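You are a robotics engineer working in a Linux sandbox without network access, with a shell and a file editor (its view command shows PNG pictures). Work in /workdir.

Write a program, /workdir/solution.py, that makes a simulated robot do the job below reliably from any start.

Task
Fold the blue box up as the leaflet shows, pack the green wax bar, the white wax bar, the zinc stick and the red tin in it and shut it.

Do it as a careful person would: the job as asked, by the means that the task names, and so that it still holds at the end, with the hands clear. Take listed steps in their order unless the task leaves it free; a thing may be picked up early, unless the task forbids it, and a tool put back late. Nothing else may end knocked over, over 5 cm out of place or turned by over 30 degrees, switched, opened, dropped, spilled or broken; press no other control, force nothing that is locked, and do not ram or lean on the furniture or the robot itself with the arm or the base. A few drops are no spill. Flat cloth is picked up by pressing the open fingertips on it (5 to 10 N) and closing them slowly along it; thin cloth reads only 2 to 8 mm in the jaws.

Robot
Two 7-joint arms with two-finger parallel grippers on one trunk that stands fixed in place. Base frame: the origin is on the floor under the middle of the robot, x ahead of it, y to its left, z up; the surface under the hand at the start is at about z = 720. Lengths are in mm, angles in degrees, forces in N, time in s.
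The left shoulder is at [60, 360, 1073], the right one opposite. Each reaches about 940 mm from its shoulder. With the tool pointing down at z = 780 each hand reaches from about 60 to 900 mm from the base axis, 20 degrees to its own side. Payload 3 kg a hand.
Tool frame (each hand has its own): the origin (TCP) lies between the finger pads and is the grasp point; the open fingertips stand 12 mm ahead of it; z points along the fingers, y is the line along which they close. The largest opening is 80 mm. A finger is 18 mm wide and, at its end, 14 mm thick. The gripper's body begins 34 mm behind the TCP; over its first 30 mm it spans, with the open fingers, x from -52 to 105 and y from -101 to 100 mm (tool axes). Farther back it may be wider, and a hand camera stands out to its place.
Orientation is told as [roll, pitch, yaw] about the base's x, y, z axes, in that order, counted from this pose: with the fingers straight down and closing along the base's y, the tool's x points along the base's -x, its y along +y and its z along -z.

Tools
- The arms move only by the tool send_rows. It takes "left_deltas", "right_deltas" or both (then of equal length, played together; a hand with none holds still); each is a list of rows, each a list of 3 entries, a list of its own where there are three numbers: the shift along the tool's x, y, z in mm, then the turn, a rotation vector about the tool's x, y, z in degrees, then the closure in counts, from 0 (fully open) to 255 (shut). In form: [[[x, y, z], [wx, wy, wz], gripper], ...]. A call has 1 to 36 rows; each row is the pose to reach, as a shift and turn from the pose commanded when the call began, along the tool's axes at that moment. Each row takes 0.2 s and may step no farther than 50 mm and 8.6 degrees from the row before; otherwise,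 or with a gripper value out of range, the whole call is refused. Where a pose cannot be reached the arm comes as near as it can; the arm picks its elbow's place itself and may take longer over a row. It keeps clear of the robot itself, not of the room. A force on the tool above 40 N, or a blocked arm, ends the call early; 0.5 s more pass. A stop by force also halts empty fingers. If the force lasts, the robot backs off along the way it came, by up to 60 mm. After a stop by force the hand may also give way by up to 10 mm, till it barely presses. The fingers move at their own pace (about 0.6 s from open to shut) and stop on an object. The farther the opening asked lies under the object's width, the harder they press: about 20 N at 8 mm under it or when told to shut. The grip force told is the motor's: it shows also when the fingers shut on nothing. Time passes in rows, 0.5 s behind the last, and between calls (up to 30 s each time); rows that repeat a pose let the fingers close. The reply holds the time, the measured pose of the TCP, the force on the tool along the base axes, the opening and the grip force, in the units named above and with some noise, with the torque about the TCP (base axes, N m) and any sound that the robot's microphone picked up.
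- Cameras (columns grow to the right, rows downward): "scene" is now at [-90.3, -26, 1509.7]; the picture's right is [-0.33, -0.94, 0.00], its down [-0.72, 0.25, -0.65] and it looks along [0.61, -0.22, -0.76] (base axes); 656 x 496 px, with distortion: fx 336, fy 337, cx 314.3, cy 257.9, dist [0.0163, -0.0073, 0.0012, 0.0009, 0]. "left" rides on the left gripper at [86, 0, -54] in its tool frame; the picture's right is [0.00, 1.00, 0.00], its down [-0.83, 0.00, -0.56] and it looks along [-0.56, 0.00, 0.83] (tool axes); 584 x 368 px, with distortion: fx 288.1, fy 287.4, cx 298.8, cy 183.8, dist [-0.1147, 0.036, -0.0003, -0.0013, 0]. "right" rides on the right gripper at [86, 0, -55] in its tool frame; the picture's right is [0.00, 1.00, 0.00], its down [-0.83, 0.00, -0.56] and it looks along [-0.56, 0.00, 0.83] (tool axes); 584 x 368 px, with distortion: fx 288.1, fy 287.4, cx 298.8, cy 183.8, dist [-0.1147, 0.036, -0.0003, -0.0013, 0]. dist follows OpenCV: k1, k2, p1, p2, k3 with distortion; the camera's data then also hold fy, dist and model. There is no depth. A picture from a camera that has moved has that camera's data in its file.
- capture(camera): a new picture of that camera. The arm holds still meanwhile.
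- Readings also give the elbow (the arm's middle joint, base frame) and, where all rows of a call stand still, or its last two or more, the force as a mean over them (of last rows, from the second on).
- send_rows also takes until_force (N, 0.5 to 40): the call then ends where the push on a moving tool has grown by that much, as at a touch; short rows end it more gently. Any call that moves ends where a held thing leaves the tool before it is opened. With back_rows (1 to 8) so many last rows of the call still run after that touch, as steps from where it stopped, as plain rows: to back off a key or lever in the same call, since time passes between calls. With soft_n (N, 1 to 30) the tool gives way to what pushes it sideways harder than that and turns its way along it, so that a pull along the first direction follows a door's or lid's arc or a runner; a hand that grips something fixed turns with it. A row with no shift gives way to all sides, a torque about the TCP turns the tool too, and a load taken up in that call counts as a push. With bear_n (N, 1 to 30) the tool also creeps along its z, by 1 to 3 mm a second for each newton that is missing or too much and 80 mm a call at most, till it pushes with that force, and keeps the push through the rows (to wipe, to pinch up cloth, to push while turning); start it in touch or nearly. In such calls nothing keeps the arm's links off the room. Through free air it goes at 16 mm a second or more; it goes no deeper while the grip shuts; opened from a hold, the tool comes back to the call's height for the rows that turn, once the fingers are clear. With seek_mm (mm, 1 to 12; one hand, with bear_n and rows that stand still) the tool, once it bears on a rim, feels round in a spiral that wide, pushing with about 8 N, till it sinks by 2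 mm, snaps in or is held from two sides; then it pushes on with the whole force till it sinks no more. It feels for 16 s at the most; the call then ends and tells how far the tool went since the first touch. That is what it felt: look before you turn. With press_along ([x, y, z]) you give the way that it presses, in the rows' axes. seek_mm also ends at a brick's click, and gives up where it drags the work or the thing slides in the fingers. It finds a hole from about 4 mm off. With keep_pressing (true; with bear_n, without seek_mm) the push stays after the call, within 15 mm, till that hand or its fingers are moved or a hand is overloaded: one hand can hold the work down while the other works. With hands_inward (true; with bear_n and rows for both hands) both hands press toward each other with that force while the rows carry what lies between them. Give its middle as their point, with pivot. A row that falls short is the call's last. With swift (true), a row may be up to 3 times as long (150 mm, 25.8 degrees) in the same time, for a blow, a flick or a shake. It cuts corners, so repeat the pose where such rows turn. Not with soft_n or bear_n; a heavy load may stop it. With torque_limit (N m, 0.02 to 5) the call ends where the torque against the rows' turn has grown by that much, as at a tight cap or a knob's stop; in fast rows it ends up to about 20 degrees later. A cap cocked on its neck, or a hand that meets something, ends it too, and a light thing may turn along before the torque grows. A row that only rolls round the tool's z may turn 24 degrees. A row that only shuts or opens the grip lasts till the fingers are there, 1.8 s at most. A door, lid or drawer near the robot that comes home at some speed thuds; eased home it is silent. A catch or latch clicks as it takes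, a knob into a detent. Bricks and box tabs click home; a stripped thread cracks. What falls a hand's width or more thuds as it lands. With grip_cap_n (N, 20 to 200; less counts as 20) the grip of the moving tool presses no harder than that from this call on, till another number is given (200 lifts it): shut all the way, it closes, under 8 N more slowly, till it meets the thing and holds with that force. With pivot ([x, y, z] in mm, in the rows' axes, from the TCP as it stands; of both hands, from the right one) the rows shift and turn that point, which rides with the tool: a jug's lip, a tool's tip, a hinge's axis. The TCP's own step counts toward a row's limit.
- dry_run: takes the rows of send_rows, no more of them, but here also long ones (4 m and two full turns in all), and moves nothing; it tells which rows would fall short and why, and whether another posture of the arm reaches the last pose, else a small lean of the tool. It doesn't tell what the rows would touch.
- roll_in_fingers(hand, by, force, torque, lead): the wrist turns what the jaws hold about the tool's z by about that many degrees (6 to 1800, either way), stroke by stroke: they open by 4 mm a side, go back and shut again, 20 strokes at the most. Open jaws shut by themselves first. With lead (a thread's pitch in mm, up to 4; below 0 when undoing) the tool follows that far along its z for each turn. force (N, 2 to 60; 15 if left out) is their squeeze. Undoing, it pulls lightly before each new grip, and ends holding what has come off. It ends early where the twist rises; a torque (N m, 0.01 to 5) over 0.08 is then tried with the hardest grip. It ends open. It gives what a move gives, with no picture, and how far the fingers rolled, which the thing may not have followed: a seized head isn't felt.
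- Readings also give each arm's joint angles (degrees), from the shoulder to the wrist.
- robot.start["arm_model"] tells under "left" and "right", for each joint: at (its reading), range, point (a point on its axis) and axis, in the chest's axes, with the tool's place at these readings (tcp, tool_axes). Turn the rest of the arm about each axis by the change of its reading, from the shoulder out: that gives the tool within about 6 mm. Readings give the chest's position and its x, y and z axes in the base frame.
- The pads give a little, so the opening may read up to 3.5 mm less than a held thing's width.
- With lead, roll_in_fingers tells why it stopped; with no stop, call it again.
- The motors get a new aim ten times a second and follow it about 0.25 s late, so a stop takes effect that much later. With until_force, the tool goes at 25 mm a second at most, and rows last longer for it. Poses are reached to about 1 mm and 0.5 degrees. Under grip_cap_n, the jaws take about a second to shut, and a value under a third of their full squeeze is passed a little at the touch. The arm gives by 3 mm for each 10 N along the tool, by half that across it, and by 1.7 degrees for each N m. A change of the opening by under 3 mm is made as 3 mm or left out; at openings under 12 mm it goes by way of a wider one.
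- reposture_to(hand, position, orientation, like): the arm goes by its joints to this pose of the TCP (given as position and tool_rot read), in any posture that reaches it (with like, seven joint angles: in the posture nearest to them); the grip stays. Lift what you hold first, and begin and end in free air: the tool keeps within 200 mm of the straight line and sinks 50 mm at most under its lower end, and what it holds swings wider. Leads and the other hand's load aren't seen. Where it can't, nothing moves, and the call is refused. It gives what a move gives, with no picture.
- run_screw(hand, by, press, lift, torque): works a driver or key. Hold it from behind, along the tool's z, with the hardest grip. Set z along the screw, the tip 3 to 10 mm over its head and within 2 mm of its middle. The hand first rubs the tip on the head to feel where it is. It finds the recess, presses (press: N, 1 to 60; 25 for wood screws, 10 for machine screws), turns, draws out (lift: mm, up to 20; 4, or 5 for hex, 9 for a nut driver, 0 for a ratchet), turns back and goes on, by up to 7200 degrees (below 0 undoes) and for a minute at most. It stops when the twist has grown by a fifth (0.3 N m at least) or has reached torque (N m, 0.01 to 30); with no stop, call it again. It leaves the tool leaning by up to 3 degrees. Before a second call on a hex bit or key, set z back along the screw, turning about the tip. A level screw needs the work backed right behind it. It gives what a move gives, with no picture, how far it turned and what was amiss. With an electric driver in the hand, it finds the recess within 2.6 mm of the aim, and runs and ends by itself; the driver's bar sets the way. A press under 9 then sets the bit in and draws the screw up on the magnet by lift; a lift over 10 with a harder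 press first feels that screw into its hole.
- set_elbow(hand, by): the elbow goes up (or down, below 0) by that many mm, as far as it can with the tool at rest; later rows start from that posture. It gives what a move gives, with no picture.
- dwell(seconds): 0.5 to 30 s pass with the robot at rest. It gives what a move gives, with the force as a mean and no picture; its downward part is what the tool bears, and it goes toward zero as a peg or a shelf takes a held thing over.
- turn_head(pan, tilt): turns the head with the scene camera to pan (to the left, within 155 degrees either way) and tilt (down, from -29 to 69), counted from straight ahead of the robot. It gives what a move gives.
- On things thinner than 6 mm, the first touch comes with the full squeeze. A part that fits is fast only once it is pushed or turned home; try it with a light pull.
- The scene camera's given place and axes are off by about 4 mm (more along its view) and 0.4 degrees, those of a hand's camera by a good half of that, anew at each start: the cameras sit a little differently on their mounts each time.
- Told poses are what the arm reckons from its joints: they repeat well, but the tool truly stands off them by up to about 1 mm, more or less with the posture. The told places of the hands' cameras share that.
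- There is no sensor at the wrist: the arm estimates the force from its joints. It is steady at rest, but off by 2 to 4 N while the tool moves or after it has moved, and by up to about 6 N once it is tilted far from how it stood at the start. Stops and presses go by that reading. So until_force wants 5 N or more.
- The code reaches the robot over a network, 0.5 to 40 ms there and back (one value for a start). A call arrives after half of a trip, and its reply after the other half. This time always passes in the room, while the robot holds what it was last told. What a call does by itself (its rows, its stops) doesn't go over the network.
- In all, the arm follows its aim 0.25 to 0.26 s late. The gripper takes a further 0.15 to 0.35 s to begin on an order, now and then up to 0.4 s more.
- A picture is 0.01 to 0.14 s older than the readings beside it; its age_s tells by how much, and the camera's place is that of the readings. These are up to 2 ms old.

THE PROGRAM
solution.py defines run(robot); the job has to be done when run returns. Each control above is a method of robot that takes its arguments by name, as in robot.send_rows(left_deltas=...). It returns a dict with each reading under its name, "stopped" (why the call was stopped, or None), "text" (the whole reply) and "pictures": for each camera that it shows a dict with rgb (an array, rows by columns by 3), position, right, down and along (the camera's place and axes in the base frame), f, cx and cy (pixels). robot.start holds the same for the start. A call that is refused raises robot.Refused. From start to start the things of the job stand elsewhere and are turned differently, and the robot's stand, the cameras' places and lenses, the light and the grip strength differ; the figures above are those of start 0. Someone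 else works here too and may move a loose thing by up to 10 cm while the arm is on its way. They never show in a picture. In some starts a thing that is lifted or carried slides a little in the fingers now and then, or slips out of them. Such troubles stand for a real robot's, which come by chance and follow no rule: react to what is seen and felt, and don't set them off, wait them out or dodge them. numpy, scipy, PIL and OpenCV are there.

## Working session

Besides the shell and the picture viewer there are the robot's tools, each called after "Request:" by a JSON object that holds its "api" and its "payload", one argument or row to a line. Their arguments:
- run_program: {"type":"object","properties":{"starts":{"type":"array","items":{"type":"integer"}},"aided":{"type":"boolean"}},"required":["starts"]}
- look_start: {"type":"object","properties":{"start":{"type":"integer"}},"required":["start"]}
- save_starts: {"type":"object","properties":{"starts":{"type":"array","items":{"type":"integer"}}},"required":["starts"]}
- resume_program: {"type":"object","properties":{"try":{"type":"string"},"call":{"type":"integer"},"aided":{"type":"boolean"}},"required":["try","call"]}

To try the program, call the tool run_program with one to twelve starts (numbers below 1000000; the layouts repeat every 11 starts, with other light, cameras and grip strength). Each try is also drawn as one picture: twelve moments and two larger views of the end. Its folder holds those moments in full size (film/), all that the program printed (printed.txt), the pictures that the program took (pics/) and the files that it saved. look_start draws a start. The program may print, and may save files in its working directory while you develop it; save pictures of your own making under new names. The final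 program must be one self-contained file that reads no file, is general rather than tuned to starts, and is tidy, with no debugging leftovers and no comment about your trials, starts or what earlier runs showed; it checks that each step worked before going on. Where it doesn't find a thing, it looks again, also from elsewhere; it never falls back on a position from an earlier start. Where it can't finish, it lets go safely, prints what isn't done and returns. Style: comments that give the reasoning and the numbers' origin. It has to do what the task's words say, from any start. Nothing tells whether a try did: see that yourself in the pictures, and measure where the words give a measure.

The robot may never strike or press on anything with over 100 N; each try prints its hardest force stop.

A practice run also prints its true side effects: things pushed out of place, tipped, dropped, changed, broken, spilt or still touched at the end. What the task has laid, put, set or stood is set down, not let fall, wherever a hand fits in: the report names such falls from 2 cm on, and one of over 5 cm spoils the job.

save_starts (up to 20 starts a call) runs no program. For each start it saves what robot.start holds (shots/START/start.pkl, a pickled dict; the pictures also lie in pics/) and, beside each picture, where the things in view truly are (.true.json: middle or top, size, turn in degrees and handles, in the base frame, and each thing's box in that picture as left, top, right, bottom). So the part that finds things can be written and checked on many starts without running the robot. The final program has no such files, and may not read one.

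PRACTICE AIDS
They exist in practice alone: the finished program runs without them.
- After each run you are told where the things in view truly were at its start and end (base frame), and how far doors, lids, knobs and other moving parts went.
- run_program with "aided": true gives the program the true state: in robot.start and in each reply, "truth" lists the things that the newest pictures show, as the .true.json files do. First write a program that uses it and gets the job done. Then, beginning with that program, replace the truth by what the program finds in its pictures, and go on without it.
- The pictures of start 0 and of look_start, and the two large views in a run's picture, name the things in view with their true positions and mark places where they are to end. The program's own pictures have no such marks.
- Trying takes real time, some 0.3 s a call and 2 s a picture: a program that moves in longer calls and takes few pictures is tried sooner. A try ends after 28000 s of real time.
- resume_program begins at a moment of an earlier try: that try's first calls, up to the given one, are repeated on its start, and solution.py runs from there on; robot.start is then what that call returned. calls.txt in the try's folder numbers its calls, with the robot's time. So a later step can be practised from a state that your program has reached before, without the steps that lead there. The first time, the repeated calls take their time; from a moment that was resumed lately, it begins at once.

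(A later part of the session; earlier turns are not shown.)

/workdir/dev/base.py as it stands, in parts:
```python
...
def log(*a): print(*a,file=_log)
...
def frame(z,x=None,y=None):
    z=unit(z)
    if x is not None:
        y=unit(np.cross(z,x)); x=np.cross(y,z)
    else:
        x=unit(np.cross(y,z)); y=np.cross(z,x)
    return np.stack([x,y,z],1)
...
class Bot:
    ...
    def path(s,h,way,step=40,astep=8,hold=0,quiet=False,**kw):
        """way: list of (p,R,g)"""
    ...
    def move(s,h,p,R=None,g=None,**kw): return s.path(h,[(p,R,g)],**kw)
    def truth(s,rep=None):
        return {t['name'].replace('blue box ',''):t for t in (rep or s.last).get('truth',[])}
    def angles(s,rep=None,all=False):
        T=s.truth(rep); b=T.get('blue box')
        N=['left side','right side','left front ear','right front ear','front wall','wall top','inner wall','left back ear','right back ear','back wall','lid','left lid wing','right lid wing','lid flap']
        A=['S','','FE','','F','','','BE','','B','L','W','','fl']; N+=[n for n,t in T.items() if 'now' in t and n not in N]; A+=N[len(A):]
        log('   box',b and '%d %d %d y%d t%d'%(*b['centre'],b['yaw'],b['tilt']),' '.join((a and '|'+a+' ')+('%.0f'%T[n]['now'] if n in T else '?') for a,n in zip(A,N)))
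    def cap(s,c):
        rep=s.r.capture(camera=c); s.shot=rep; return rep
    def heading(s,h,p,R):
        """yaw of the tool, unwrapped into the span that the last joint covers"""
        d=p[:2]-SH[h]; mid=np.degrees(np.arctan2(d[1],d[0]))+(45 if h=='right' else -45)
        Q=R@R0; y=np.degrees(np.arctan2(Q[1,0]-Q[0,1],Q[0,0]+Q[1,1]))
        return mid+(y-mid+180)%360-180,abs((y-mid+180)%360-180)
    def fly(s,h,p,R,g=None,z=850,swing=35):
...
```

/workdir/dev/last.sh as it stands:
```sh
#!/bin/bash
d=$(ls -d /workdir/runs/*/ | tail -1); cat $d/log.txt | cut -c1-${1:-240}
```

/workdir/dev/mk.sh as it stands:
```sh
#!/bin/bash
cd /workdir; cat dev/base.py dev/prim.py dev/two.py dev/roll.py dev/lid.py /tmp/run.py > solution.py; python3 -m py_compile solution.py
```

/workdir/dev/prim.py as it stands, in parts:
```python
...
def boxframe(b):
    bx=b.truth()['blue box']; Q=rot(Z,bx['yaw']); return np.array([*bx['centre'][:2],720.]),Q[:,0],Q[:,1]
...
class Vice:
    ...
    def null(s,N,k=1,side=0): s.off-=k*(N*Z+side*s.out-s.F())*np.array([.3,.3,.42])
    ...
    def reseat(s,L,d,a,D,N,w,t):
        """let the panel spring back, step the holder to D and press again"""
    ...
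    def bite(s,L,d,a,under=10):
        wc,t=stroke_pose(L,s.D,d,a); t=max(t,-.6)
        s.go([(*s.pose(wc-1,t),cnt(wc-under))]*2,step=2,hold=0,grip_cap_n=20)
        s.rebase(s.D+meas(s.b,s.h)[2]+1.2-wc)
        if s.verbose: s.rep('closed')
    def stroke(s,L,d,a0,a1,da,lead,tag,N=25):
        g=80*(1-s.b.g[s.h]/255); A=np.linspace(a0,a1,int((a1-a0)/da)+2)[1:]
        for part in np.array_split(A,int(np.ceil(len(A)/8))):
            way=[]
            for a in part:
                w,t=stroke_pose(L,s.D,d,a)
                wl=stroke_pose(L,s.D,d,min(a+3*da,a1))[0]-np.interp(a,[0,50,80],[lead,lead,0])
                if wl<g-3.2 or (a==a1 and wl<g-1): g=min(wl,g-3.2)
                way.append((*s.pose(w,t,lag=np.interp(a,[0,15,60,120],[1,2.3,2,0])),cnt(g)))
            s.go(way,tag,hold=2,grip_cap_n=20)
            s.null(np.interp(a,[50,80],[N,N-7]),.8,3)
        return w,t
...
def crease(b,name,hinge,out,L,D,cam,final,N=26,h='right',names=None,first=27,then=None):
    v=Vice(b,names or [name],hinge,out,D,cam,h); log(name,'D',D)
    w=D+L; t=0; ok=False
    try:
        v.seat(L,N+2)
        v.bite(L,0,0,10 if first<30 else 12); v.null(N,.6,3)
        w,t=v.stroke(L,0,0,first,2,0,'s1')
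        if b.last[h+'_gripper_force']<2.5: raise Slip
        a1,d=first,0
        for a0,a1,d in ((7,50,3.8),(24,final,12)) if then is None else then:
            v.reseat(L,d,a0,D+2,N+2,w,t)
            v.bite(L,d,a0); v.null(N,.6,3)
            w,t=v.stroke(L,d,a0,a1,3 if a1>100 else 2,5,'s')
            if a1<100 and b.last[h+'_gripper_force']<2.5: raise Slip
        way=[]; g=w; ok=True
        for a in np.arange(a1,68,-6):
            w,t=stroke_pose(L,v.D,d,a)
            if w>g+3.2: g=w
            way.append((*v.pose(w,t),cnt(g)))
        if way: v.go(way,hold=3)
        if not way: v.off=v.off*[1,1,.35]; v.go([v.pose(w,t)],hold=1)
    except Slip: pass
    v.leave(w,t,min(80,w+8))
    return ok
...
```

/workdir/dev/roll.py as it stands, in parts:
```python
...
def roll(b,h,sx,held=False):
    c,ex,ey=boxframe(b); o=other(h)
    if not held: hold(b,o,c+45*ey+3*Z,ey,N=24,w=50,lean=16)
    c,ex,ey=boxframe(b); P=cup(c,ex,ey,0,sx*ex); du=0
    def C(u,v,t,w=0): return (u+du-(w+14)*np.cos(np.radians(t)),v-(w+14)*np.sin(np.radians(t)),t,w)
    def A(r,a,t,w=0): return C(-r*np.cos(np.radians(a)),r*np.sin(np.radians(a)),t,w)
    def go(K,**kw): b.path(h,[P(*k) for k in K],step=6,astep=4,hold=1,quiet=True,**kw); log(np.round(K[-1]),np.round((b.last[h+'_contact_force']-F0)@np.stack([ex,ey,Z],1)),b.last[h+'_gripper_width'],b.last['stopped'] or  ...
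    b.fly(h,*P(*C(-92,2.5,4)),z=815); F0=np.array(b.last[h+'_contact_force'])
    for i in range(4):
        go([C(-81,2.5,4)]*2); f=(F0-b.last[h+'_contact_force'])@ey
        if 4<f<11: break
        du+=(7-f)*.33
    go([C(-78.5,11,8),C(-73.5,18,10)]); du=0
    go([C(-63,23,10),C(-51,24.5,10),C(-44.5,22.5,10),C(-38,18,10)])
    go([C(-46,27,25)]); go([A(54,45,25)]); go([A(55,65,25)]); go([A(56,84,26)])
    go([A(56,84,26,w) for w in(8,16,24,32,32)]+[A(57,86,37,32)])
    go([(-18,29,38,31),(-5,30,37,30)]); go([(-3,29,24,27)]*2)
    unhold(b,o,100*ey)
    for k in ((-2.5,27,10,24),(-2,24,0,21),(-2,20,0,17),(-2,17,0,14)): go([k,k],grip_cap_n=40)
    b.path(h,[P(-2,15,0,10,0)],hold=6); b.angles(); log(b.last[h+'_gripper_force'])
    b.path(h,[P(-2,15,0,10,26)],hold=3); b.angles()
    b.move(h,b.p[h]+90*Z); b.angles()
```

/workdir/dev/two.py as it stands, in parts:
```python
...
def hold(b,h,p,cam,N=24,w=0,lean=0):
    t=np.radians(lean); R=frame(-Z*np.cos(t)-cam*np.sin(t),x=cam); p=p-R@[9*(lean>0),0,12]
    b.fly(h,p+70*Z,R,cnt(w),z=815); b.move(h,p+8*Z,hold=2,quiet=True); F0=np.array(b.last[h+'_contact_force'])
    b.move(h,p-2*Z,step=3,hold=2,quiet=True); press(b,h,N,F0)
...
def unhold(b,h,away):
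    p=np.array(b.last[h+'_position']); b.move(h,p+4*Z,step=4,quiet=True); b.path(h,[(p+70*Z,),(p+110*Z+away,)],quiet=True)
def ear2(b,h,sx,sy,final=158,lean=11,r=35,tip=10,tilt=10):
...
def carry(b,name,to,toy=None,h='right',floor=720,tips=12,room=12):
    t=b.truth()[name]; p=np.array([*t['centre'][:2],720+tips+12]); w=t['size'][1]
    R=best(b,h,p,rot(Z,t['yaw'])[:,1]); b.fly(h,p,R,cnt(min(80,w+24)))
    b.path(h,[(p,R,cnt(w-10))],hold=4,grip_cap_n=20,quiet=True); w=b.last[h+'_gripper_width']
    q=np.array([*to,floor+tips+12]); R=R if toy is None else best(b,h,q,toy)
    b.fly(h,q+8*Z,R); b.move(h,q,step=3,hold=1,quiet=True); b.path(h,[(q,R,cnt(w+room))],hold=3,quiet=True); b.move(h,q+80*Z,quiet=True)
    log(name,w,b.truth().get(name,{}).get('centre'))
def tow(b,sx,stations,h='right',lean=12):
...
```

```bash
cd /workdir && cat >> dev/two.py <<'E'
def vice(b,h,name,hinge,out,L,D,final,cam=None,**kw):
    p=hinge+110*Z
    cam=cam or min((1,-1),key=lambda k:b.heading(h,p,frame(-Z,y=-k*out))[1])
    b.fly(h,p,frame(-Z,y=-cam*out),z=830)
    return crease(b,name,hinge,out,L,D,cam,final,h=h,**kw)
def nudge(b,h,sx,y=-35):
    c,ex,ey=boxframe(b); p=c+y*ey+40*Z; R=b.R[h]
    b.path(h,[(p+sx*125*ex+40*Z,),(p+sx*125*ex,),(p+sx*101*ex,),(p+sx*125*ex,),(p+sx*125*ex+45*Z,)],step=15,quiet=True); b.angles()
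E
cat > /tmp/run.py <<'E'
def run(robot):
  try:
    b=Bot(robot); c,ex,ey=boxframe(b)
    if not vice(b,'right','right side',c+91.5*ex,ex,39,39,158): return
    for n,to in (('green wax bar',(790,-640)),('white wax bar',(690,-740)),('zinc stick',(600,-690))):
        b.move('right',np.array([450,-600,1000.]),quiet=True); b.cap('scene'); carry(b,n,to)
    b.move('right',np.array([450,-600,1000.]),quiet=True); b.cap('scene')
    tow(b,1,[(550,-200,-166)])
    b.cap('scene'); c,ex,ey=boxframe(b)
    if not vice(b,'right','left side',c-91.5*ex,-ex,39,39,158): return
    b.cap('scene'); c,ex,ey=boxframe(b)
    hold(b,'right',c+125*ey+3*Z,ey,N=20,w=80)
    for sx in (-1,1): ear2(b,'left',sx,-1); nudge(b,'left',sx)
    unhold(b,'right',100*ey)
    b.cap('scene'); c,ex,ey=boxframe(b)
    if not vice(b,'left','inner wall',c-110.5*ey,-ey,42,33,122,cam=-1,names=['front wall','wall top','inner wall'],first=49,then=[]): return
    b.move('left',c-170*ey+110*Z,quiet=True)
    b.cap('scene'); roll(b,'left',1)
    b.cap('scene'); b.angles()
  except Halt: pass
E
python3 - <<'E'
s=open('/workdir/dev/roll.py').read()
s=s.replace("b.path(h,[P(*k) for k in K],step=6,astep=4,hold=1,quiet=True,**kw); log(","b.path(h,[P(*k) for k in K],step=6,astep=4,hold=1,quiet=True,**kw); log(")
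s=s.replace("go([k,k],grip_cap_n=40)","\n        go([k,k],grip_cap_n=40)\n        if b.last[h+'_contact_force'][2]-F0[2]>27: raise Halt")
open('/workdir/dev/roll.py','w').write(s)
E
dev/mk.sh
```

```text
(no output)
```

Request:
{"api": "run_program", "payload": {
  "starts": [7],
  "aided": true
}}

```text
start 7: the program crashed; ended at 75 s after 35 calls; force stops 0; side effects: none; picture: runs/038_start7/film.png
truly, at the start (base frame, mm): blue box middle [628.0, -283.0, 721.0], turned -91.0 degrees; green wax bar middle [508.0, -56.0, 732.0], turned -62.0 degrees; blue box inside top [629.0, -283.0, 723.0], turned -91.0 degrees; white wax bar middle [599.0, 6.0, 732.0], turned 4.0 degrees; zinc stick middle [561.0, -484.0, 733.0], turned 80.0 degrees; red tin middle [762.0, -463.0, 731.0], turned 30.0 degrees; blue box left side middle [630.0, -172.0, 721.0], turned to 0.0 degrees (shut 90.0, open 0.0); blue box left front ear middle [540.0, -171.0, 721.0], turned to 0.0 degrees (shut 90.0, open 0.0); blue box left back ear middle [718.0, -174.0, 721.0], turned to 0.0 degrees (shut 90.0, open 0.0); blue box right front ear middle [536.0, -393.0, 721.0], turned to 0.0 degrees (shut 90.0, open 0.0); blue box inner wall middle [494.0, -281.0, 721.0], turned to 0.0 degrees (shut 90.0, open 0.0); blue box left lid wing middle [804.0, -185.0, 721.0], turned to 0.0 degrees (shut 90.0, open 0.0); blue box wall top middle [516.0, -281.0, 721.0], turned to -0.0 degrees (shut 90.0, open 0.0); blue box front wall middle [539.0, -282.0, 721.0], turned to -0.0 degrees (shut 90.0, open 0.0); blue box right side middle [626.0, -394.0, 721.0], turned to 0.0 degrees (shut 90.0, open 0.0); blue box back wall middle [716.0, -285.0, 721.0], turned to -0.0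 degrees (shut 90.0, open 0.0)
truly, at the end (base frame, mm): blue box middle [626.0, -267.0, 722.0], turned -92.0 degrees; green wax bar middle [508.0, -56.0, 732.0], turned -62.0 degrees; blue box inside top [627.0, -267.0, 723.0], turned -92.0 degrees; white wax bar middle [599.0, 6.0, 732.0], turned 4.0 degrees; zinc stick middle [561.0, -484.0, 733.0], turned 80.0 degrees; red tin middle [762.0, -463.0, 731.0], turned 30.0 degrees; blue box left side middle [630.0, -155.0, 722.0], turned to 0.0 degrees (shut 90.0, open 0.0); blue box left front ear middle [540.0, -152.0, 722.0], turned to 0.2 degrees (shut 90.0, open 0.0); blue box left back ear middle [718.0, -159.0, 722.0], turned to 0.1 degrees (shut 90.0, open 0.0); blue box left lid wing middle [804.0, -172.0, 722.0], turned to 0.0 degrees (shut 90.0, open 0.0); blue box front wall middle [537.0, -263.0, 722.0], turned to 0.1 degrees (shut 90.0, open 0.0); blue box right front ear middle [532.0, -361.0, 740.0], turned to -7.9 degrees (shut 90.0, open 0.0); blue box back wall middle [714.0, -270.0, 722.0], turned to -0.0 degrees (shut 90.0, open 0.0); blue box wall top middle [514.0, -262.0, 722.0], turned to -0.0 degrees (shut 90.0, open 0.0); blue box inner wall middle [492.0, -261.0, 722.0], turned to -0.0 degrees (shut 90.0, open 0.0); blue box right side middle [622.0, -361.0, 741.0], turned to 81.6 degrees (shut 90.0, open 0.0)
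truly, parts that move: blue box left side turns from 90 (shut) to 0 (open) degrees: 0 at the start, 0 to 0 on the way, 0 at the end; blue box left front ear turns from 90 (shut) to 0 (open) degrees: 0 at the start, 0 to 0.2 on the way, 0.2 at the end; blue box left back ear turns from 90 (shut) to 0 (open) degrees: 0 at the start, 0 to 0.1 on the way, 0.1 at the end; blue box right front ear turns from 90 (shut) to 0 (open) degrees: 0 at the start, -27.6 to 0 on the way, -7.9 at the end; blue box inner wall turns from 90 (shut) to 0 (open) degrees: 0 at the start, 0 to 0 on the way, -0 at the end; blue box left lid wing turns from 90 (shut) to 0 (open) degrees: 0 at the start, 0 to 0 on the way, 0 at the end; blue box wall top turns from 90 (shut) to 0 (open) degrees: -0 at the start, -0 to -0 on the way, -0 at the end; blue box front wall turns from 90 (shut) to 0 (open) degrees: -0 at the start, -0 to 0.1 on the way, 0.1 at the end
Traceback (most recent call last):
  File "solution.py", line 298, in run
    b.move('right',np.array([450,-600,1000.]),quiet=True); b.cap('scene'); carry(b,n,to)
                                                                           ~~~~~^^^^^^^^
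  File "solution.py", line 240, in carry
    R=best(b,h,p,rot(Z,t['yaw'])[:,1]); b.fly(h,p,R,cnt(min(80,w+24)))
                                        ~~~~~^^^^^^^^^^^^^^^^^^^^^^^^^
  File "solution.py", line 73, in fly
    s.last=s.r.reposture_to(hand=h,position=top.tolist(),orientation=R2rpy(R).tolist(),like=q); s.p[h],s.R[h]=top,R
           ~~~~~~~~~~~~~~~~^^^^^^^^^^^^^^^^^^^^^^^^^^^^^^^^^^^^^^^^^^^^^^^^^^^^^^^^^^^^^^^^^^^
Refused: it found no way there; nothing moved
```

```bash
cd /workdir && dev/last.sh 170 | grep -v '^s\|^fly' | sed 's/|BE.*//'
```

```text
right side D 39
   rest [81.6]
```

```bash
cd /workdir && python3 - <<'E'
s=open('/tmp/run.py').read()
s=s.replace("    if not vice(b,'right','right side',c+91.5*ex,ex,39,39,158): return\n","    b.move('left',np.array([450,200,1050.]),quiet=True)\n")
s=s.replace("b=Bot(robot); c,ex,ey=boxframe(b)","b=Bot(robot)")
open('/tmp/run.py','w').write(s)
E
dev/mk.sh
```

```text
(no output)
```

Request:
{"api": "resume_program", "payload": {
  "try": "038_start7",
  "call": 35,
  "aided": true
}}

```text
refused: call: 1 to 34 in that try
```

```bash
cd /workdir && dev/last.sh 170 | grep -v '^s\|^fly' | sed 's/|BE.*//'
```

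```text
right side D 39
   rest [81.6]
```

Request:
{"api": "resume_program", "payload": {
  "try": "038_start7",
  "call": 34,
  "aided": true
}}

```text
start 7: the program ran to its end; ended at 209 s after 71 calls; force stops 1, the hardest at 40 N; side effects: none; picture: runs/039_start7/film.png
truly, at the start (base frame, mm): blue box middle [628.0, -283.0, 721.0], turned -91.0 degrees; green wax bar middle [508.0, -56.0, 732.0], turned -62.0 degrees; blue box inside top [629.0, -283.0, 723.0], turned -91.0 degrees; white wax bar middle [599.0, 6.0, 732.0], turned 4.0 degrees; zinc stick middle [561.0, -484.0, 733.0], turned 80.0 degrees; red tin middle [762.0, -463.0, 731.0], turned 30.0 degrees; blue box left side middle [630.0, -172.0, 721.0], turned to 0.0 degrees (shut 90.0, open 0.0); blue box left front ear middle [540.0, -171.0, 721.0], turned to 0.0 degrees (shut 90.0, open 0.0); blue box left back ear middle [718.0, -174.0, 721.0], turned to 0.0 degrees (shut 90.0, open 0.0); blue box right front ear middle [536.0, -393.0, 721.0], turned to 0.0 degrees (shut 90.0, open 0.0); blue box inner wall middle [494.0, -281.0, 721.0], turned to 0.0 degrees (shut 90.0, open 0.0); blue box left lid wing middle [804.0, -185.0, 721.0], turned to 0.0 degrees (shut 90.0, open 0.0); blue box wall top middle [516.0, -281.0, 721.0], turned to -0.0 degrees (shut 90.0, open 0.0); blue box front wall middle [539.0, -282.0, 721.0], turned to -0.0 degrees (shut 90.0, open 0.0); blue box right side middle [626.0, -394.0, 721.0], turned to 0.0 degrees (shut 90.0, open 0.0); blue box back wall middle [716.0, -285.0, 721.0], turned to -0.0 degrees (shut 90.0, open 0.0)
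truly, at the end (base frame, mm): blue box middle [533.0, -201.0, 722.0], turned -165.0 degrees; green wax bar middle [791.0, -640.0, 732.0], turned -62.0 degrees; blue box inside top [534.0, -202.0, 723.0], turned -165.0 degrees; white wax bar middle [692.0, -739.0, 732.0], turned 4.0 degrees; zinc stick middle [601.0, -691.0, 733.0], turned 80.0 degrees; red tin middle [753.0, -478.0, 731.0], turned 52.0 degrees; blue box left side middle [638.0, -172.0, 730.0], turned to 27.2 degrees (shut 90.0, open 0.0); blue box left back ear middle [661.0, -257.0, 730.0], turned to 0.4 degrees (shut 90.0, open 0.0); blue box left front ear middle [614.0, -85.0, 730.0], turned to 0.2 degrees (shut 90.0, open 0.0); blue box back wall middle [556.0, -286.0, 722.0], turned to -0.0 degrees (shut 90.0, open 0.0); blue box front wall middle [510.0, -115.0, 722.0], turned to 0.1 degrees (shut 90.0, open 0.0); blue box wall top middle [504.0, -93.0, 722.0], turned to -0.0 degrees (shut 90.0, open 0.0); blue box inner wall middle [498.0, -71.0, 722.0], turned to -0.0 degrees (shut 90.0, open 0.0); blue box right side middle [441.0, -226.0, 741.0], turned to 77.6 degrees (shut 90.0, open 0.0); blue box left lid wing middle [677.0, -343.0, 722.0], turned to 0.0 degrees (shut 90.0, open 0.0); blue box lid middle [578.0, -367.0, 721.0], turned to 0.0 degrees (shut 90.0, open 0.0)
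truly, parts that move: blue box left side turns from 90 (shut) to 0 (open) degrees: 0 at the start, 0 to 56.1 on the way, 27.2 at the end; blue box left front ear turns from 90 (shut) to 0 (open) degrees: 0 at the start, 0 to 0.2 on the way, 0.2 at the end; blue box left back ear turns from 90 (shut) to 0 (open) degrees: 0 at the start, 0 to 0.4 on the way, 0.4 at the end; blue box right front ear turns from 90 (shut) to 0 (open) degrees: 0 at the start, -27.6 to 0 on the way, -7.9 at the end; blue box inner wall turns from 90 (shut) to 0 (open) degrees: 0 at the start, 0 to 0 on the way, -0 at the end; blue box left lid wing turns from 90 (shut) to 0 (open) degrees: 0 at the start, 0 to 0 on the way, 0 at the end; blue box wall top turns from 90 (shut) to 0 (open) degrees: -0 at the start, -0 to -0 on the way, -0 at the end; blue box front wall turns from 90 (shut) to 0 (open) degrees: -0 at the start, -0 to 0.1 on the way, 0.1 at the end
```

```bash
cd /workdir && dev/last.sh 170 | grep -v '^s\|^fly' | sed 's/|BE.*//'
```

```text
green wax bar 47.0 [791.0, -640.0, 732.0]
white wax bar 46.8 [692.0, -739.0, 732.0]
zinc stick 26.0 [601.0, -691.0, 733.0]
t149.6 right [ 622.6 -365.5  754.8] err [ 0.  -0.3  0. ] 0.2 F [2.1, 1.1, 0.2] w 2.4 
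   box 625 -266 722 y-92 t0 |S 0 78 |FE ? -8 |F 0 -0 -0 
t155.4 right [ 454.4 -223.8  754.8] err [-0.2  0.   0.6] 0.3 F [0.2, 0.1, -1.9] w 2.4 
   box 550 -197 722 y-166 t0 |S 0 78 |FE ? -8 |F 0 -0 -0 
   box 550 -197 722 y-166 t0 |S 0 78 |FE ? -8 |F 0 -0 -0 
left side D 39
STOP    t206 in (-53.7 2.7) out (35.1 2.0) tilt -0.5 w 74.8/67.5 gf 1 F -1 -1 2 [26.5] D40.9 [537.0, -200.0] -165.0 stopped in row 2 (right hand): the force on the tool p
   rest [27.2]
```

```bash
cd /workdir && dev/last.sh 200 | sed -n '/^left side/,$p'; tail -14 runs/039_start7/calls.txt | tr '\n' ';'
```

```text
left side D 39
s1      t177 in (-52.5 1.3) out (36.7 9.3) tilt 5.1 w 75.6/68.1 gf 19 F -1 2 26 [13.8] D38.6 [548.0, -197.0] -165.0 
s1      t179 in (-52.5 0.6) out (33.2 18.5) tilt 11.8 w 73.6/68.1 gf 16 F 3 0 25 [28.2] D38.6 [548.0, -197.0] -165.0 
s       t191 in (-49.2 0.9) out (34.9 11.9) tilt 7.4 w 70.8/67.5 gf 10 F 4 1 26 [27.5] D36.4 [543.0, -199.0] -165.0 
s       t194 in (-49.0 0.4) out (31.0 19.3) tilt 13.3 w 68.2/67.5 gf 2 F 6 3 23 [40.2] D36.4 [543.0, -199.0] -165.0 
s       t196 in (-48.8 0.9) out (23.9 26.8) tilt 19.6 w 63.2/60.5 gf 10 F -1 1 28 [56.1] D36.4 [543.0, -199.0] -165.0 
STOP    t206 in (-53.7 2.7) out (35.1 2.0) tilt -0.5 w 74.8/67.5 gf 1 F -1 -1 2 [26.5] D40.9 [537.0, -200.0] -165.0 stopped in row 2 (right hand): the force on the tool passed its limit 
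   rest [27.2]
92 184.5 s send_rows;93 186.0 s send_rows;94 187.2 s send_rows;95 188.7 s send_rows;96 191.2 s send_rows;97 193.6 s send_rows;98 195.9 s send_rows;99 199.3 s send_rows;100 202.0 s send_rows;101 203.6 s send_rows;102 204.7 s send_rows;103 205.7 s send_rows;104 207.9 s send_rows;105 208.8 s send_rows;
```

```bash
cd /workdir && python3 - <<'E'
s=open('dev/prim.py').read()
s=s.replace("""            v.reseat(L,d,a0,D+2,N+2,w,t)
            v.bite(L,d,a0); v.null(N,.6,3)
            w,t=v.stroke(L,d,a0,a1,3 if a1>100 else 2,5,'s')""","""            n=N-1 if a0<15 else N-5
            v.reseat(L,d,a0,D+2,n+1,w,t)
            v.bite(L,d,a0,9 if a0<15 else 6); v.null(n,.6,3)
            w,t=v.stroke(L,d,a0,a1,3 if a1>100 else 2,5,'s',n+1)""")
s=s.replace("s.null(np.interp(a,[50,80],[N,N-7]),.8,3)","s.null(np.interp(a,[50,80,120,140],[N,18,18,24]),.8,3)")
open('dev/prim.py','w').write(s)
s=open('/tmp/run.py').read()
i=s.index("    b.move('left',np.array([450,200"); j=s.index("    b.cap('scene'); c,ex,ey=boxframe(b)\n    if not vice(b,'right','left side'")
open('/tmp/run.py','w').write(s[:i]+s[j:])
E
dev/mk.sh; grep -n 'capture\|reposture' runs/039_start7/calls.txt | tail -3
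```

```text
74:74 144.8 s reposture_to
81:81 158.1 s capture
83:83 161.1 s reposture_to
```

Request:
{"api": "resume_program", "payload": {
  "try": "039_start7",
  "call": 80,
  "aided": true
}}

```text
start 7: the program ran to its end; ended at 224 s after 31 calls; force stops 1, the hardest at 40 N; side effects: none; picture: runs/040_start7/film.png
truly, at the start (base frame, mm): blue box middle [628.0, -283.0, 721.0], turned -91.0 degrees; green wax bar middle [508.0, -56.0, 732.0], turned -62.0 degrees; blue box inside top [629.0, -283.0, 723.0], turned -91.0 degrees; white wax bar middle [599.0, 6.0, 732.0], turned 4.0 degrees; zinc stick middle [561.0, -484.0, 733.0], turned 80.0 degrees; red tin middle [762.0, -463.0, 731.0], turned 30.0 degrees; blue box left side middle [630.0, -172.0, 721.0], turned to 0.0 degrees (shut 90.0, open 0.0); blue box left front ear middle [540.0, -171.0, 721.0], turned to 0.0 degrees (shut 90.0, open 0.0); blue box left back ear middle [718.0, -174.0, 721.0], turned to 0.0 degrees (shut 90.0, open 0.0); blue box right front ear middle [536.0, -393.0, 721.0], turned to 0.0 degrees (shut 90.0, open 0.0); blue box inner wall middle [494.0, -281.0, 721.0], turned to 0.0 degrees (shut 90.0, open 0.0); blue box left lid wing middle [804.0, -185.0, 721.0], turned to 0.0 degrees (shut 90.0, open 0.0); blue box wall top middle [516.0, -281.0, 721.0], turned to -0.0 degrees (shut 90.0, open 0.0); blue box front wall middle [539.0, -282.0, 721.0], turned to -0.0 degrees (shut 90.0, open 0.0); blue box right side middle [626.0, -394.0, 721.0], turned to 0.0 degrees (shut 90.0, open 0.0); blue box back wall middle [716.0, -285.0, 721.0], turned to -0.0 degrees (shut 90.0, open 0.0)
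truly, at the end (base frame, mm): blue box middle [524.0, -199.0, 722.0], turned -166.0 degrees; green wax bar middle [791.0, -640.0, 732.0], turned -62.0 degrees; blue box inside top [525.0, -200.0, 723.0], turned -166.0 degrees; white wax bar middle [692.0, -739.0, 732.0], turned 4.0 degrees; zinc stick middle [601.0, -691.0, 733.0], turned 80.0 degrees; red tin middle [753.0, -478.0, 731.0], turned 52.0 degrees; blue box left side middle [617.0, -176.0, 741.0], turned to 77.5 degrees (shut 90.0, open 0.0); blue box left back ear middle [640.0, -261.0, 740.0], turned to -4.4 degrees (shut 90.0, open 0.0); blue box left front ear middle [598.0, -88.0, 740.0], turned to -4.5 degrees (shut 90.0, open 0.0); blue box back wall middle [545.0, -285.0, 722.0], turned to -0.0 degrees (shut 90.0, open 0.0); blue box front wall middle [503.0, -113.0, 722.0], turned to 0.0 degrees (shut 90.0, open 0.0); blue box wall top middle [498.0, -90.0, 722.0], turned to -0.0 degrees (shut 90.0, open 0.0); blue box inner wall middle [493.0, -69.0, 722.0], turned to -0.0 degrees (shut 90.0, open 0.0); blue box left lid wing middle [664.0, -344.0, 722.0], turned to 0.0 degrees (shut 90.0, open 0.0); blue box right side middle [431.0, -222.0, 741.0], turned to 77.6 degrees (shut 90.0, open 0.0); blue box lid middle [565.0, -366.0, 722.0], turned to 0.0 degrees (shut 90.0, open 0.0)
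truly, parts that move: blue box left side turns from 90 (shut) to 0 (open) degrees: 0 at the start, 0 to 134.8 on the way, 77.5 at the end; blue box left front ear turns from 90 (shut) to 0 (open) degrees: 0 at the start, -4.5 to 0.2 on the way, -4.5 at the end; blue box left back ear turns from 90 (shut) to 0 (open) degrees: 0 at the start, -4.4 to 0.4 on the way, -4.4 at the end; blue box right front ear turns from 90 (shut) to 0 (open) degrees: 0 at the start, -7.9 to 0 on the way, -7.9 at the end; blue box inner wall turns from 90 (shut) to 0 (open) degrees: 0 at the start, 0 to 0 on the way, -0 at the end; blue box left lid wing turns from 90 (shut) to 0 (open) degrees: 0 at the start, 0 to 0 on the way, 0 at the end; blue box wall top turns from 90 (shut) to 0 (open) degrees: -0 at the start, -0 to -0 on the way, -0 at the end; blue box front wall turns from 90 (shut) to 0 (open) degrees: -0 at the start, -0 to 0.1 on the way, 0 at the end
```

```bash
cd /workdir && dev/last.sh 170 | grep -v '^fly\|^s1' | sed 's/|BE.*//'
```

```text
left side D 39
s       t192 in (-47.9 0.9) out (35.2 11.9) tilt 7.5 w 69.8/68.4 gf 4 F 5 1 24 [26.9] D34.0 [541.0, -199.0] -165.0 
s       t195 in (-47.7 0.3) out (31.0 19.6) tilt 13.8 w 67.0/64.9 gf 8 F 2 -1 25 [40.2] D34.0 [541.0, -199.0] -165.0 
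s       t197 in (-47.5 1.2) out (23.1 27.6) tilt 20.5 w 61.4/58.4 gf 13 F -0 0 26 [57.0] D34.0 [541.0, -199.0] -165.0 
s       t208 in (-50.8 1.3) out (27.1 18.8) tilt 12.7 w 65.8/62.4 gf 10 F 1 -0 22 [46.2] D37.0 [531.0, -202.0] -164.0 
s       t210 in (-49.3 1.6) out (15.6 27.9) tilt 22.0 w 56.0/54.6 gf 4 F 3 1 21 [70.5] D37.0 [531.0, -202.0] -164.0 
s       t213 in (-48.8 2.3) out (0.9 23.9) tilt 23.5 w 40.2/39.8 gf 2 F 2 -0 20 [97.6] D37.0 [532.0, -202.0] -164.0 
s       t215 in (-52.2 3.1) out (-9.2 21.6) tilt 23.3 w 32.8/32.3 gf 2 F -1 -2 21 [113.3] D37.0 [532.0, -202.0] -164.0 
s       t218 in (-52.7 1.4) out (-16.4 16.3) tilt 22.2 w 25.2/24.8 gf 2 F 6 2 16 [134.8] D37.0 [531.0, -202.0] -164.0 
s       t221 in (-53.4 2.8) out (-16.2 18.6) tilt 23.0 w 26.4/14.1 gf 1 F 2 -1 6 [119.5] D37.0 [526.0, -203.0] -165.0 stopped in row 7 (right hand): the force on the tool
STOP    t221 in (-53.4 2.8) out (-16.2 18.6) tilt 23.0 w 26.4/14.1 gf 1 F 2 -1 6 [119.5] D37.0 [526.0, -203.0] -165.0 stopped in row 7 (right hand): the force on the tool
   rest [77.5]
```

```bash
cd /workdir; cat >> dev/two.py <<'E'
def scoop(b,h,hinge,out,L,a0,a1,cam,name=None):
    """shut fingers push a lifted panel over; the other hand holds the blank"""
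    hinge=hinge+1.5*Z; du=0
    def at(a,back=0):
        t=np.radians(np.interp(a,[10,30,100,130],[4,10,10,0])); y=-out*np.cos(t)+Z*np.sin(t); z=-out*np.sin(t)-Z*np.cos(t); c,s=np.cos(np.radians(a)),np.sin(np.radians(a))
        if a<=80: u,v=2-L*c+du*np.interp(a,[a0+20,a0+45],[1,0]),max(2.5,L*s-np.interp(a,[12,25,40,60,80],[6,7,8,10.5,13.5]))
        else: r=L-np.interp(a,[95,130],[14,9]); u,v=-r*c-.5*s,r*s-1.5*c
        return hinge-(u-back)*out+v*Z-14*y-12*z,frame(z,x=cam),255
    b.fly(h,*at(a0,11),z=815); b.path(h,[at(a0,11)],quiet=True); F0=np.array(b.last[h+'_contact_force'])
    F=lambda:np.array(b.last[h+'_contact_force'])-F0
    for i in range(4 if a0<30 else 0):
        b.path(h,[at(a0)],step=6,hold=2,quiet=True); f=F()@out; log('   touch',du,f)
        if 3.5<f<11: break
        du+=(7-f)*.33
    A=np.linspace(a0,a1,int((a1-a0)/9)+2)[1:]
    for part in np.array_split(A,3):
        b.path(h,[at(a) for a in part],step=6,hold=1,quiet=True); log('   scoop',round(part[-1]),np.round([F()@out,F()[2]]),b.truth().get(name,{}).get('now'),b.last['stopped'] or '')
    b.path(h,[at(a) for a in np.arange(a1-15,60,-15)]+[at(60,8)],step=10,quiet=True); b.move(h,b.p[h]+50*Z,quiet=True); b.angles()
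E
cat > /tmp/run.py <<'E'
def run(robot):
  try:
    b=Bot(robot)
    b.cap('scene'); c,ex,ey=boxframe(b)
    if not vice(b,'right','left side',c-91.5*ex,-ex,39,39,158,first=46,then=[]): return
    b.cap('scene'); c,ex,ey=boxframe(b)
    hold(b,'right',c+125*ey+3*Z,ey,N=22,w=80)
    for sx,n in ((-1,'left side'),(1,'right side')):
        c,ex,ey=boxframe(b); scoop(b,'left',c+sx*91.5*ex-25*ey,sx*ex,39,b.truth().get(n,{'now':70})['now'],165,-ey,n)
    for sx in (-1,1): ear2(b,'left',sx,-1); nudge(b,'left',sx)
    unhold(b,'right',100*ey)
    b.cap('scene'); c,ex,ey=boxframe(b)
    if not vice(b,'left','inner wall',c-110.5*ey,-ey,42,33,122,cam=-1,names=['front wall','wall top','inner wall'],first=49,then=[]): return
    b.move('left',c-170*ey+110*Z,quiet=True)
    b.cap('scene'); roll(b,'left',1)
    b.cap('scene'); b.angles()
  except Halt: pass
E
dev/mk.sh
```

```text
(no output)
```

Request:
{"api": "resume_program", "payload": {
  "try": "039_start7",
  "call": 80,
  "aided": true
}}

```text
start 7: the program ran to its end; ended at 186 s after 14 calls; force stops 0; side effects: none; picture: runs/041_start7/film.png
truly, at the start (base frame, mm): blue box middle [628.0, -283.0, 721.0], turned -91.0 degrees; green wax bar middle [508.0, -56.0, 732.0], turned -62.0 degrees; blue box inside top [629.0, -283.0, 723.0], turned -91.0 degrees; white wax bar middle [599.0, 6.0, 732.0], turned 4.0 degrees; zinc stick middle [561.0, -484.0, 733.0], turned 80.0 degrees; red tin middle [762.0, -463.0, 731.0], turned 30.0 degrees; blue box left side middle [630.0, -172.0, 721.0], turned to 0.0 degrees (shut 90.0, open 0.0); blue box left front ear middle [540.0, -171.0, 721.0], turned to 0.0 degrees (shut 90.0, open 0.0); blue box left back ear middle [718.0, -174.0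, 721.0], turned to 0.0 degrees (shut 90.0, open 0.0); blue box right front ear middle [536.0, -393.0, 721.0], turned to 0.0 degrees (shut 90.0, open 0.0); blue box inner wall middle [494.0, -281.0, 721.0], turned to 0.0 degrees (shut 90.0, open 0.0); blue box left lid wing middle [804.0, -185.0, 721.0], turned to 0.0 degrees (shut 90.0, open 0.0); blue box wall top middle [516.0, -281.0, 721.0], turned to -0.0 degrees (shut 90.0, open 0.0); blue box front wall middle [539.0, -282.0, 721.0], turned to -0.0 degrees (shut 90.0, open 0.0); blue box right side middle [626.0, -394.0, 721.0], turned to 0.0 degrees (shut 90.0, open 0.0); blue box back wall middle [716.0, -285.0, 721.0], turned to -0.0 degrees (shut 90.0, open 0.0)
truly, at the end (base frame, mm): blue box middle [548.0, -197.0, 722.0], turned -165.0 degrees; green wax bar middle [791.0, -640.0, 732.0], turned -62.0 degrees; blue box inside top [549.0, -199.0, 723.0], turned -165.0 degrees; white wax bar middle [692.0, -739.0, 732.0], turned 4.0 degrees; zinc stick middle [601.0, -691.0, 733.0], turned 80.0 degrees; red tin middle [753.0, -478.0, 731.0], turned 52.0 degrees; blue box left side middle [655.0, -170.0, 727.0], turned to 15.7 degrees (shut 90.0, open 0.0); blue box left back ear middle [677.0, -255.0, 727.0], turned to 0.4 degrees (shut 90.0, open 0.0); blue box left front ear middle [633.0, -83.0, 727.0], turned to 0.2 degrees (shut 90.0, open 0.0); blue box back wall middle [571.0, -283.0, 722.0], turned to -0.0 degrees (shut 90.0, open 0.0); blue box front wall middle [526.0, -111.0, 722.0], turned to 0.1 degrees (shut 90.0, open 0.0); blue box wall top middle [520.0, -89.0, 722.0], turned to -0.0 degrees (shut 90.0, open 0.0); blue box inner wall middle [515.0, -68.0, 722.0], turned to -0.0 degrees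 (shut 90.0, open 0.0); blue box right side middle [456.0, -221.0, 741.0], turned to 77.6 degrees (shut 90.0, open 0.0); blue box left lid wing middle [691.0, -341.0, 722.0], turned to 0.0 degrees (shut 90.0, open 0.0); blue box lid middle [592.0, -364.0, 722.0], turned to 0.0 degrees (shut 90.0, open 0.0)
truly, parts that move: blue box left side turns from 90 (shut) to 0 (open) degrees: 0 at the start, 0 to 31.9 on the way, 15.7 at the end; blue box left front ear turns from 90 (shut) to 0 (open) degrees: 0 at the start, 0 to 0.2 on the way, 0.2 at the end; blue box left back ear turns from 90 (shut) to 0 (open) degrees: 0 at the start, 0 to 0.4 on the way, 0.4 at the end; blue box right front ear turns from 90 (shut) to 0 (open) degrees: 0 at the start, -7.9 to 0 on the way, -7.9 at the end; blue box inner wall turns from 90 (shut) to 0 (open) degrees: 0 at the start, 0 to 0 on the way, -0 at the end; blue box left lid wing turns from 90 (shut) to 0 (open) degrees: 0 at the start, 0 to 0 on the way, 0 at the end; blue box wall top turns from 90 (shut) to 0 (open) degrees: -0 at the start, -0 to -0 on the way, -0 at the end; blue box front wall turns from 90 (shut) to 0 (open) degrees: -0 at the start, -0 to 0.1 on the way, 0.1 at the end
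```

```bash
cd /workdir && dev/last.sh 170 | grep -v '^fly' | sed 's/|BE.*//'
```

```text
left side D 39
s1      t178 in (-52.4 1.2) out (36.5 10.7) tilt 6.1 w 75.4/66.2 gf 18 F 1 2 28 [15.6] D38.6 [548.0, -197.0] -165.0 
s1      t181 in (-51.7 0.9) out (32.0 20.9) tilt 13.5 w 72.0/66.2 gf 18 F 2 -2 25 [31.9] D38.6 [548.0, -197.0] -165.0 
s1      t183 in (-51.3 0.4) out (23.6 27.3) tilt 19.8 w 65.6/66.2 gf 0 F 3 -0 25 [15.7] D38.6 [549.0, -197.0] -165.0 
   rest [15.7]
```

```bash
cd /workdir && grep -v "left side',c-91.5" /tmp/run.py > /tmp/r2 && mv /tmp/r2 /tmp/run.py && dev/mk.sh; tail -1 runs/041_start7/calls.txt
```

```text
94 186.4 s send_rows
```

Request:
{"api": "resume_program", "payload": {
  "try": "041_start7",
  "call": 94,
  "aided": true
}}

```text
start 7: the program crashed; ended at 197 s after 11 calls; force stops 0; side effects: kit box lid is still touched; picture: runs/042_start7/film.png
truly, at the start (base frame, mm): blue box middle [628.0, -283.0, 721.0], turned -91.0 degrees; green wax bar middle [508.0, -56.0, 732.0], turned -62.0 degrees; blue box inside top [629.0, -283.0, 723.0], turned -91.0 degrees; white wax bar middle [599.0, 6.0, 732.0], turned 4.0 degrees; zinc stick middle [561.0, -484.0, 733.0], turned 80.0 degrees; red tin middle [762.0, -463.0, 731.0], turned 30.0 degrees; blue box left side middle [630.0, -172.0, 721.0], turned to 0.0 degrees (shut 90.0, open 0.0); blue box left front ear middle [540.0, -171.0, 721.0], turned to 0.0 degrees (shut 90.0, open 0.0); blue box left back ear middle [718.0, -174.0, 721.0], turned to 0.0 degrees (shut 90.0, open 0.0); blue box right front ear middle [536.0, -393.0, 721.0], turned to 0.0 degrees (shut 90.0, open 0.0); blue box inner wall middle [494.0, -281.0, 721.0], turned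 to 0.0 degrees (shut 90.0, open 0.0); blue box left lid wing middle [804.0, -185.0, 721.0], turned to 0.0 degrees (shut 90.0, open 0.0); blue box wall top middle [516.0, -281.0, 721.0], turned to -0.0 degrees (shut 90.0, open 0.0); blue box front wall middle [539.0, -282.0, 721.0], turned to -0.0 degrees (shut 90.0, open 0.0); blue box right side middle [626.0, -394.0, 721.0], turned to 0.0 degrees (shut 90.0, open 0.0); blue box back wall middle [716.0, -285.0, 721.0], turned to -0.0 degrees (shut 90.0, open 0.0)
truly, at the end (base frame, mm): blue box middle [548.0, -197.0, 722.0], turned -165.0 degrees; green wax bar middle [791.0, -640.0, 732.0], turned -62.0 degrees; blue box inside top [549.0, -199.0, 723.0], turned -165.0 degrees; white wax bar middle [692.0, -739.0, 732.0], turned 4.0 degrees; zinc stick middle [601.0, -691.0, 733.0], turned 80.0 degrees; blue box back wall middle [571.0, -283.0, 721.0], turned to -0.0 degrees (shut 90.0, open 0.0); blue box lid middle [592.0, -364.0, 721.0], turned to 0.0 degrees (shut 90.0, open 0.0); blue box right back ear middle [475.0, -307.0, 740.0], turned to -7.9 degrees (shut 90.0, open 0.0); blue box left lid wing middle [691.0, -341.0, 722.0], turned to 0.0 degrees (shut 90.0, open 0.0); blue box left back ear middle [677.0, -255.0, 727.0], turned to 0.4 degrees (shut 90.0, open 0.0); blue box right lid wing middle [494.0, -392.0, 722.0], turned to 0.1 degrees (shut 90.0, open 0.0); blue box lid flap middle [612.0, -441.0, 721.0], turned to 0.0 degrees (shut 90.0, open 0.0); blue box right side middle [456.0, -221.0, 741.0], turned to 77.6 degrees (shut 90.0, open 0.0); blue box left side middle [655.0, -170.0, 727.0], turned to 15.7 degrees (shut 90.0, open 0.0); blue box front wall middle [526.0, -111.0, 722.0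], turned to 0.1 degrees (shut 90.0, open 0.0); blue box right front ear middle [430.0, -135.0, 740.0], turned to -7.9 degrees (shut 90.0, open 0.0)
truly, parts that move: blue box left side turns from 90 (shut) to 0 (open) degrees: 0 at the start, 0 to 31.9 on the way, 15.7 at the end; blue box left front ear turns from 90 (shut) to 0 (open) degrees: 0 at the start, 0 to 0.2 on the way, 0.2 at the end; blue box left back ear turns from 90 (shut) to 0 (open) degrees: 0 at the start, 0 to 0.4 on the way, 0.4 at the end; blue box right front ear turns from 90 (shut) to 0 (open) degrees: 0 at the start, -7.9 to 0 on the way, -7.9 at the end; blue box inner wall turns from 90 (shut) to 0 (open) degrees: 0 at the start, 0 to 0 on the way, -0 at the end; blue box left lid wing turns from 90 (shut) to 0 (open) degrees: 0 at the start, 0 to 0 on the way, 0 at the end; blue box wall top turns from 90 (shut) to 0 (open) degrees: -0 at the start, -0 to -0 on the way, -0 at the end; blue box front wall turns from 90 (shut) to 0 (open) degrees: -0 at the start, -0 to 0.1 on the way, 0.1 at the end
Traceback (most recent call last):
  File "solution.py", line 319, in run
    c,ex,ey=boxframe(b); scoop(b,'left',c+sx*91.5*ex-25*ey,sx*ex,39,b.truth().get(n,{'now':70})['now'],165,-ey,n)
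                         ~~~~~^^^^^^^^^^^^^^^^^^^^^^^^^^^^^^^^^^^^^^^^^^^^^^^^^^^^^^^^^^^^^^^^^^^^^^^^^^^^^^^^^^^
  File "solution.py", line 273, in scoop
    b.fly(h,*at(a0,11),z=815); b.path(h,[at(a0,11)],quiet=True); F0=np.array(b.last[h+'_contact_force'])
    ~~~~~^^^^^^^^^^^^^^^^^^^^
  File "solution.py", line 73, in fly
    s.last=s.r.reposture_to(hand=h,position=top.tolist(),orientation=R2rpy(R).tolist(),like=q); s.p[h],s.R[h]=top,R
           ~~~~~~~~~~~~~~~~^^^^^^^^^^^^^^^^^^^^^^^^^^^^^^^^^^^^^^^^^^^^^^^^^^^^^^^^^^^^^^^^^^^
Refused: it found no way there; nothing moved
```

```bash
cd /workdir && dev/last.sh 170 | grep -v '^fly' | sed 's/|BE.*//'
```

```text
hold right [-2.5 -0.5 21.3]
   box 548 -197 722 y-165 t0 |S 16 78 |FE ? ? |F 0 ? ? 
```

```bash
cd /workdir && python3 - <<'E'
s=open('/tmp/run.py').read()
i=s.index("    hold(b,'right',c+125"); j=s.index("    for sx in (-1,1): ear2")
s=s[:i]+"""    b.fly('right',c+200*ey+130*Z,b.R['right'])
    hold(b,'left',c-95*ey+3*Z,-ey,N=22,w=40,lean=12)
    for sx,n in ((-1,'left side'),(1,'right side')):
        c,ex,ey=boxframe(b); scoop(b,'right',c+sx*91.5*ex+35*ey,sx*ex,39,b.truth().get(n,{'now':70})['now'],165,ey,n)
    unhold(b,'left',-100*ey)
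    b.cap('scene'); c,ex,ey=boxframe(b)
    hold(b,'right',c+125*ey+3*Z,ey,N=20,w=80)
"""+s[j:]
open('/tmp/run.py','w').write(s)
E
dev/mk.sh
```

```text
(no output)
```

Request:
{"api": "resume_program", "payload": {
  "try": "041_start7",
  "call": 94,
  "aided": true
}}

```text
start 7: the program ran to its end; ended at 287 s after 61 calls; force stops 0; side effects: kit box lid is still touched; picture: runs/043_start7/film.png
truly, at the start (base frame, mm): blue box middle [628.0, -283.0, 721.0], turned -91.0 degrees; green wax bar middle [508.0, -56.0, 732.0], turned -62.0 degrees; blue box inside top [629.0, -283.0, 723.0], turned -91.0 degrees; white wax bar middle [599.0, 6.0, 732.0], turned 4.0 degrees; zinc stick middle [561.0, -484.0, 733.0], turned 80.0 degrees; red tin middle [762.0, -463.0, 731.0], turned 30.0 degrees; blue box left side middle [630.0, -172.0, 721.0], turned to 0.0 degrees (shut 90.0, open 0.0); blue box left front ear middle [540.0, -171.0, 721.0], turned to 0.0 degrees (shut 90.0, open 0.0); blue box left back ear middle [718.0, -174.0, 721.0], turned to 0.0 degrees (shut 90.0, open 0.0); blue box right front ear middle [536.0, -393.0, 721.0], turned to 0.0 degrees (shut 90.0, open 0.0); blue box inner wall middle [494.0, -281.0, 721.0], turned to 0.0 degrees (shut 90.0, open 0.0); blue box left lid wing middle [804.0, -185.0, 721.0], turned to 0.0 degrees (shut 90.0, open 0.0); blue box wall top middle [516.0, -281.0, 721.0], turned to -0.0 degrees (shut 90.0, open 0.0); blue box front wall middle [539.0, -282.0, 721.0], turned to -0.0 degrees (shut 90.0, open 0.0); blue box right side middle [626.0, -394.0, 721.0], turned to 0.0 degrees (shut 90.0, open 0.0); blue box back wall middle [716.0, -285.0, 721.0], turned to -0.0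 degrees (shut 90.0, open 0.0)
truly, at the end (base frame, mm): blue box middle [550.0, -198.0, 722.0], turned -166.0 degrees; green wax bar middle [791.0, -640.0, 732.0], turned -62.0 degrees; blue box inside top [550.0, -199.0, 723.0], turned -166.0 degrees; white wax bar middle [692.0, -739.0, 732.0], turned 4.0 degrees; zinc stick middle [601.0, -691.0, 733.0], turned 80.0 degrees; blue box back wall middle [572.0, -284.0, 721.0], turned to -0.0 degrees (shut 90.0, open 0.0); blue box lid middle [592.0, -365.0, 721.0], turned to 0.0 degrees (shut 90.0, open 0.0); blue box right front ear middle [462.0, -148.0, 746.0], turned to 81.0 degrees (shut 90.0, open 0.0); blue box left back ear middle [666.0, -259.0, 740.0], turned to -0.7 degrees (shut 90.0, open 0.0); blue box right side middle [457.0, -221.0, 741.0], turned to 76.9 degrees (shut 90.0, open 0.0); blue box right back ear middle [475.0, -307.0, 739.0], turned to -9.8 degrees (shut 90.0, open 0.0); blue box front wall middle [528.0, -112.0, 722.0], turned to 0.2 degrees (shut 90.0, open 0.0); blue box wall top middle [522.0, -90.0, 722.0], turned to 0.2 degrees (shut 90.0, open 0.0); blue box right lid wing middle [495.0, -392.0, 722.0], turned to 0.1 degrees (shut 90.0, open 0.0); blue box left lid wing middle [691.0, -342.0, 722.0], turned to 0.1 degrees (shut 90.0, open 0.0); blue box inner wall middle [517.0, -68.0, 722.0], turned to -0.0 degrees (shut 90.0, open 0.0)
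truly, parts that move: blue box left side turns from 90 (shut) to 0 (open) degrees: 0 at the start, 0 to 139.9 on the way, 72.1 at the end; blue box left front ear turns from 90 (shut) to 0 (open) degrees: 0 at the start, -5.9 to 154 on the way, 78.6 at the end; blue box left back ear turns from 90 (shut) to 0 (open) degrees: 0 at the start, -5.3 to 0.4 on the way, -0.7 at the end; blue box right front ear turns from 90 (shut) to 0 (open) degrees: 0 at the start, -17.3 to 159.4 on the way, 81 at the end; blue box inner wall turns from 90 (shut) to 0 (open) degrees: 0 at the start, 0 to 0 on the way, -0 at the end; blue box left lid wing turns from 90 (shut) to 0 (open) degrees: 0 at the start, 0 to 0.1 on the way, 0.1 at the end; blue box wall top turns from 90 (shut) to 0 (open) degrees: -0 at the start, -0 to 0.2 on the way, 0.2 at the end; blue box front wall turns from 90 (shut) to 0 (open) degrees: -0 at the start, -0 to 1 on the way, 0.2 at the end
```

```bash
cd /workdir && dev/last.sh 170 | grep -v '^fly' | sed 's/|BE.*//'
```

```text
hold left [-1.5  0.8 20.7]
   box 549 -198 722 y-165 t0 |S 16 78 |FE 0 -8 |F -0 0 -0 
   touch 0 -0.09473434549075263
   touch 2.3412623340119483 3.236100474638637
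   touch 3.5833491773811983 4.60040846512938
   scoop 68 [7. 4.] 58.7 
   scoop 121 [ 3. -1.] 112.6 
   scoop 165 [ 3. 16.] 139.9 
   box 547 -198 722 y-166 t0 |S 72 78 |FE -1 -8 |F -0 0 -0 
   scoop 113 [ 2. -2.] 113.2 
   scoop 139 [ 2. -2.] 136.6 
   scoop 165 [11. 18.] 145.3 
   box 549 -198 722 y-165 t0 |S 72 83 |FE -1 -10 |F -0 0 -0 
hold right [-2.6 -1.1 20.4]
   box 548 -197 722 y-166 t0 |S 72 83 |FE -1 -10 |F -0 0 -0 
   box 548 -197 722 y-166 t0 |S 68 83 |FE 79 -10 |F 0 0 -0 
   box 548 -197 722 y-166 t0 |S 72 83 |FE 79 -10 |F 0 0 -0 
   box 550 -198 722 y-166 t0 |S 72 77 |FE 79 81 |F 0 0 -0 
REACH left [ 420. -194.  805.] left hand out of reach, approached as far as the arm can: row 2 (row 2: the arm would meet the other arm; short by 12.0 mm and 0.0 degrees)
```

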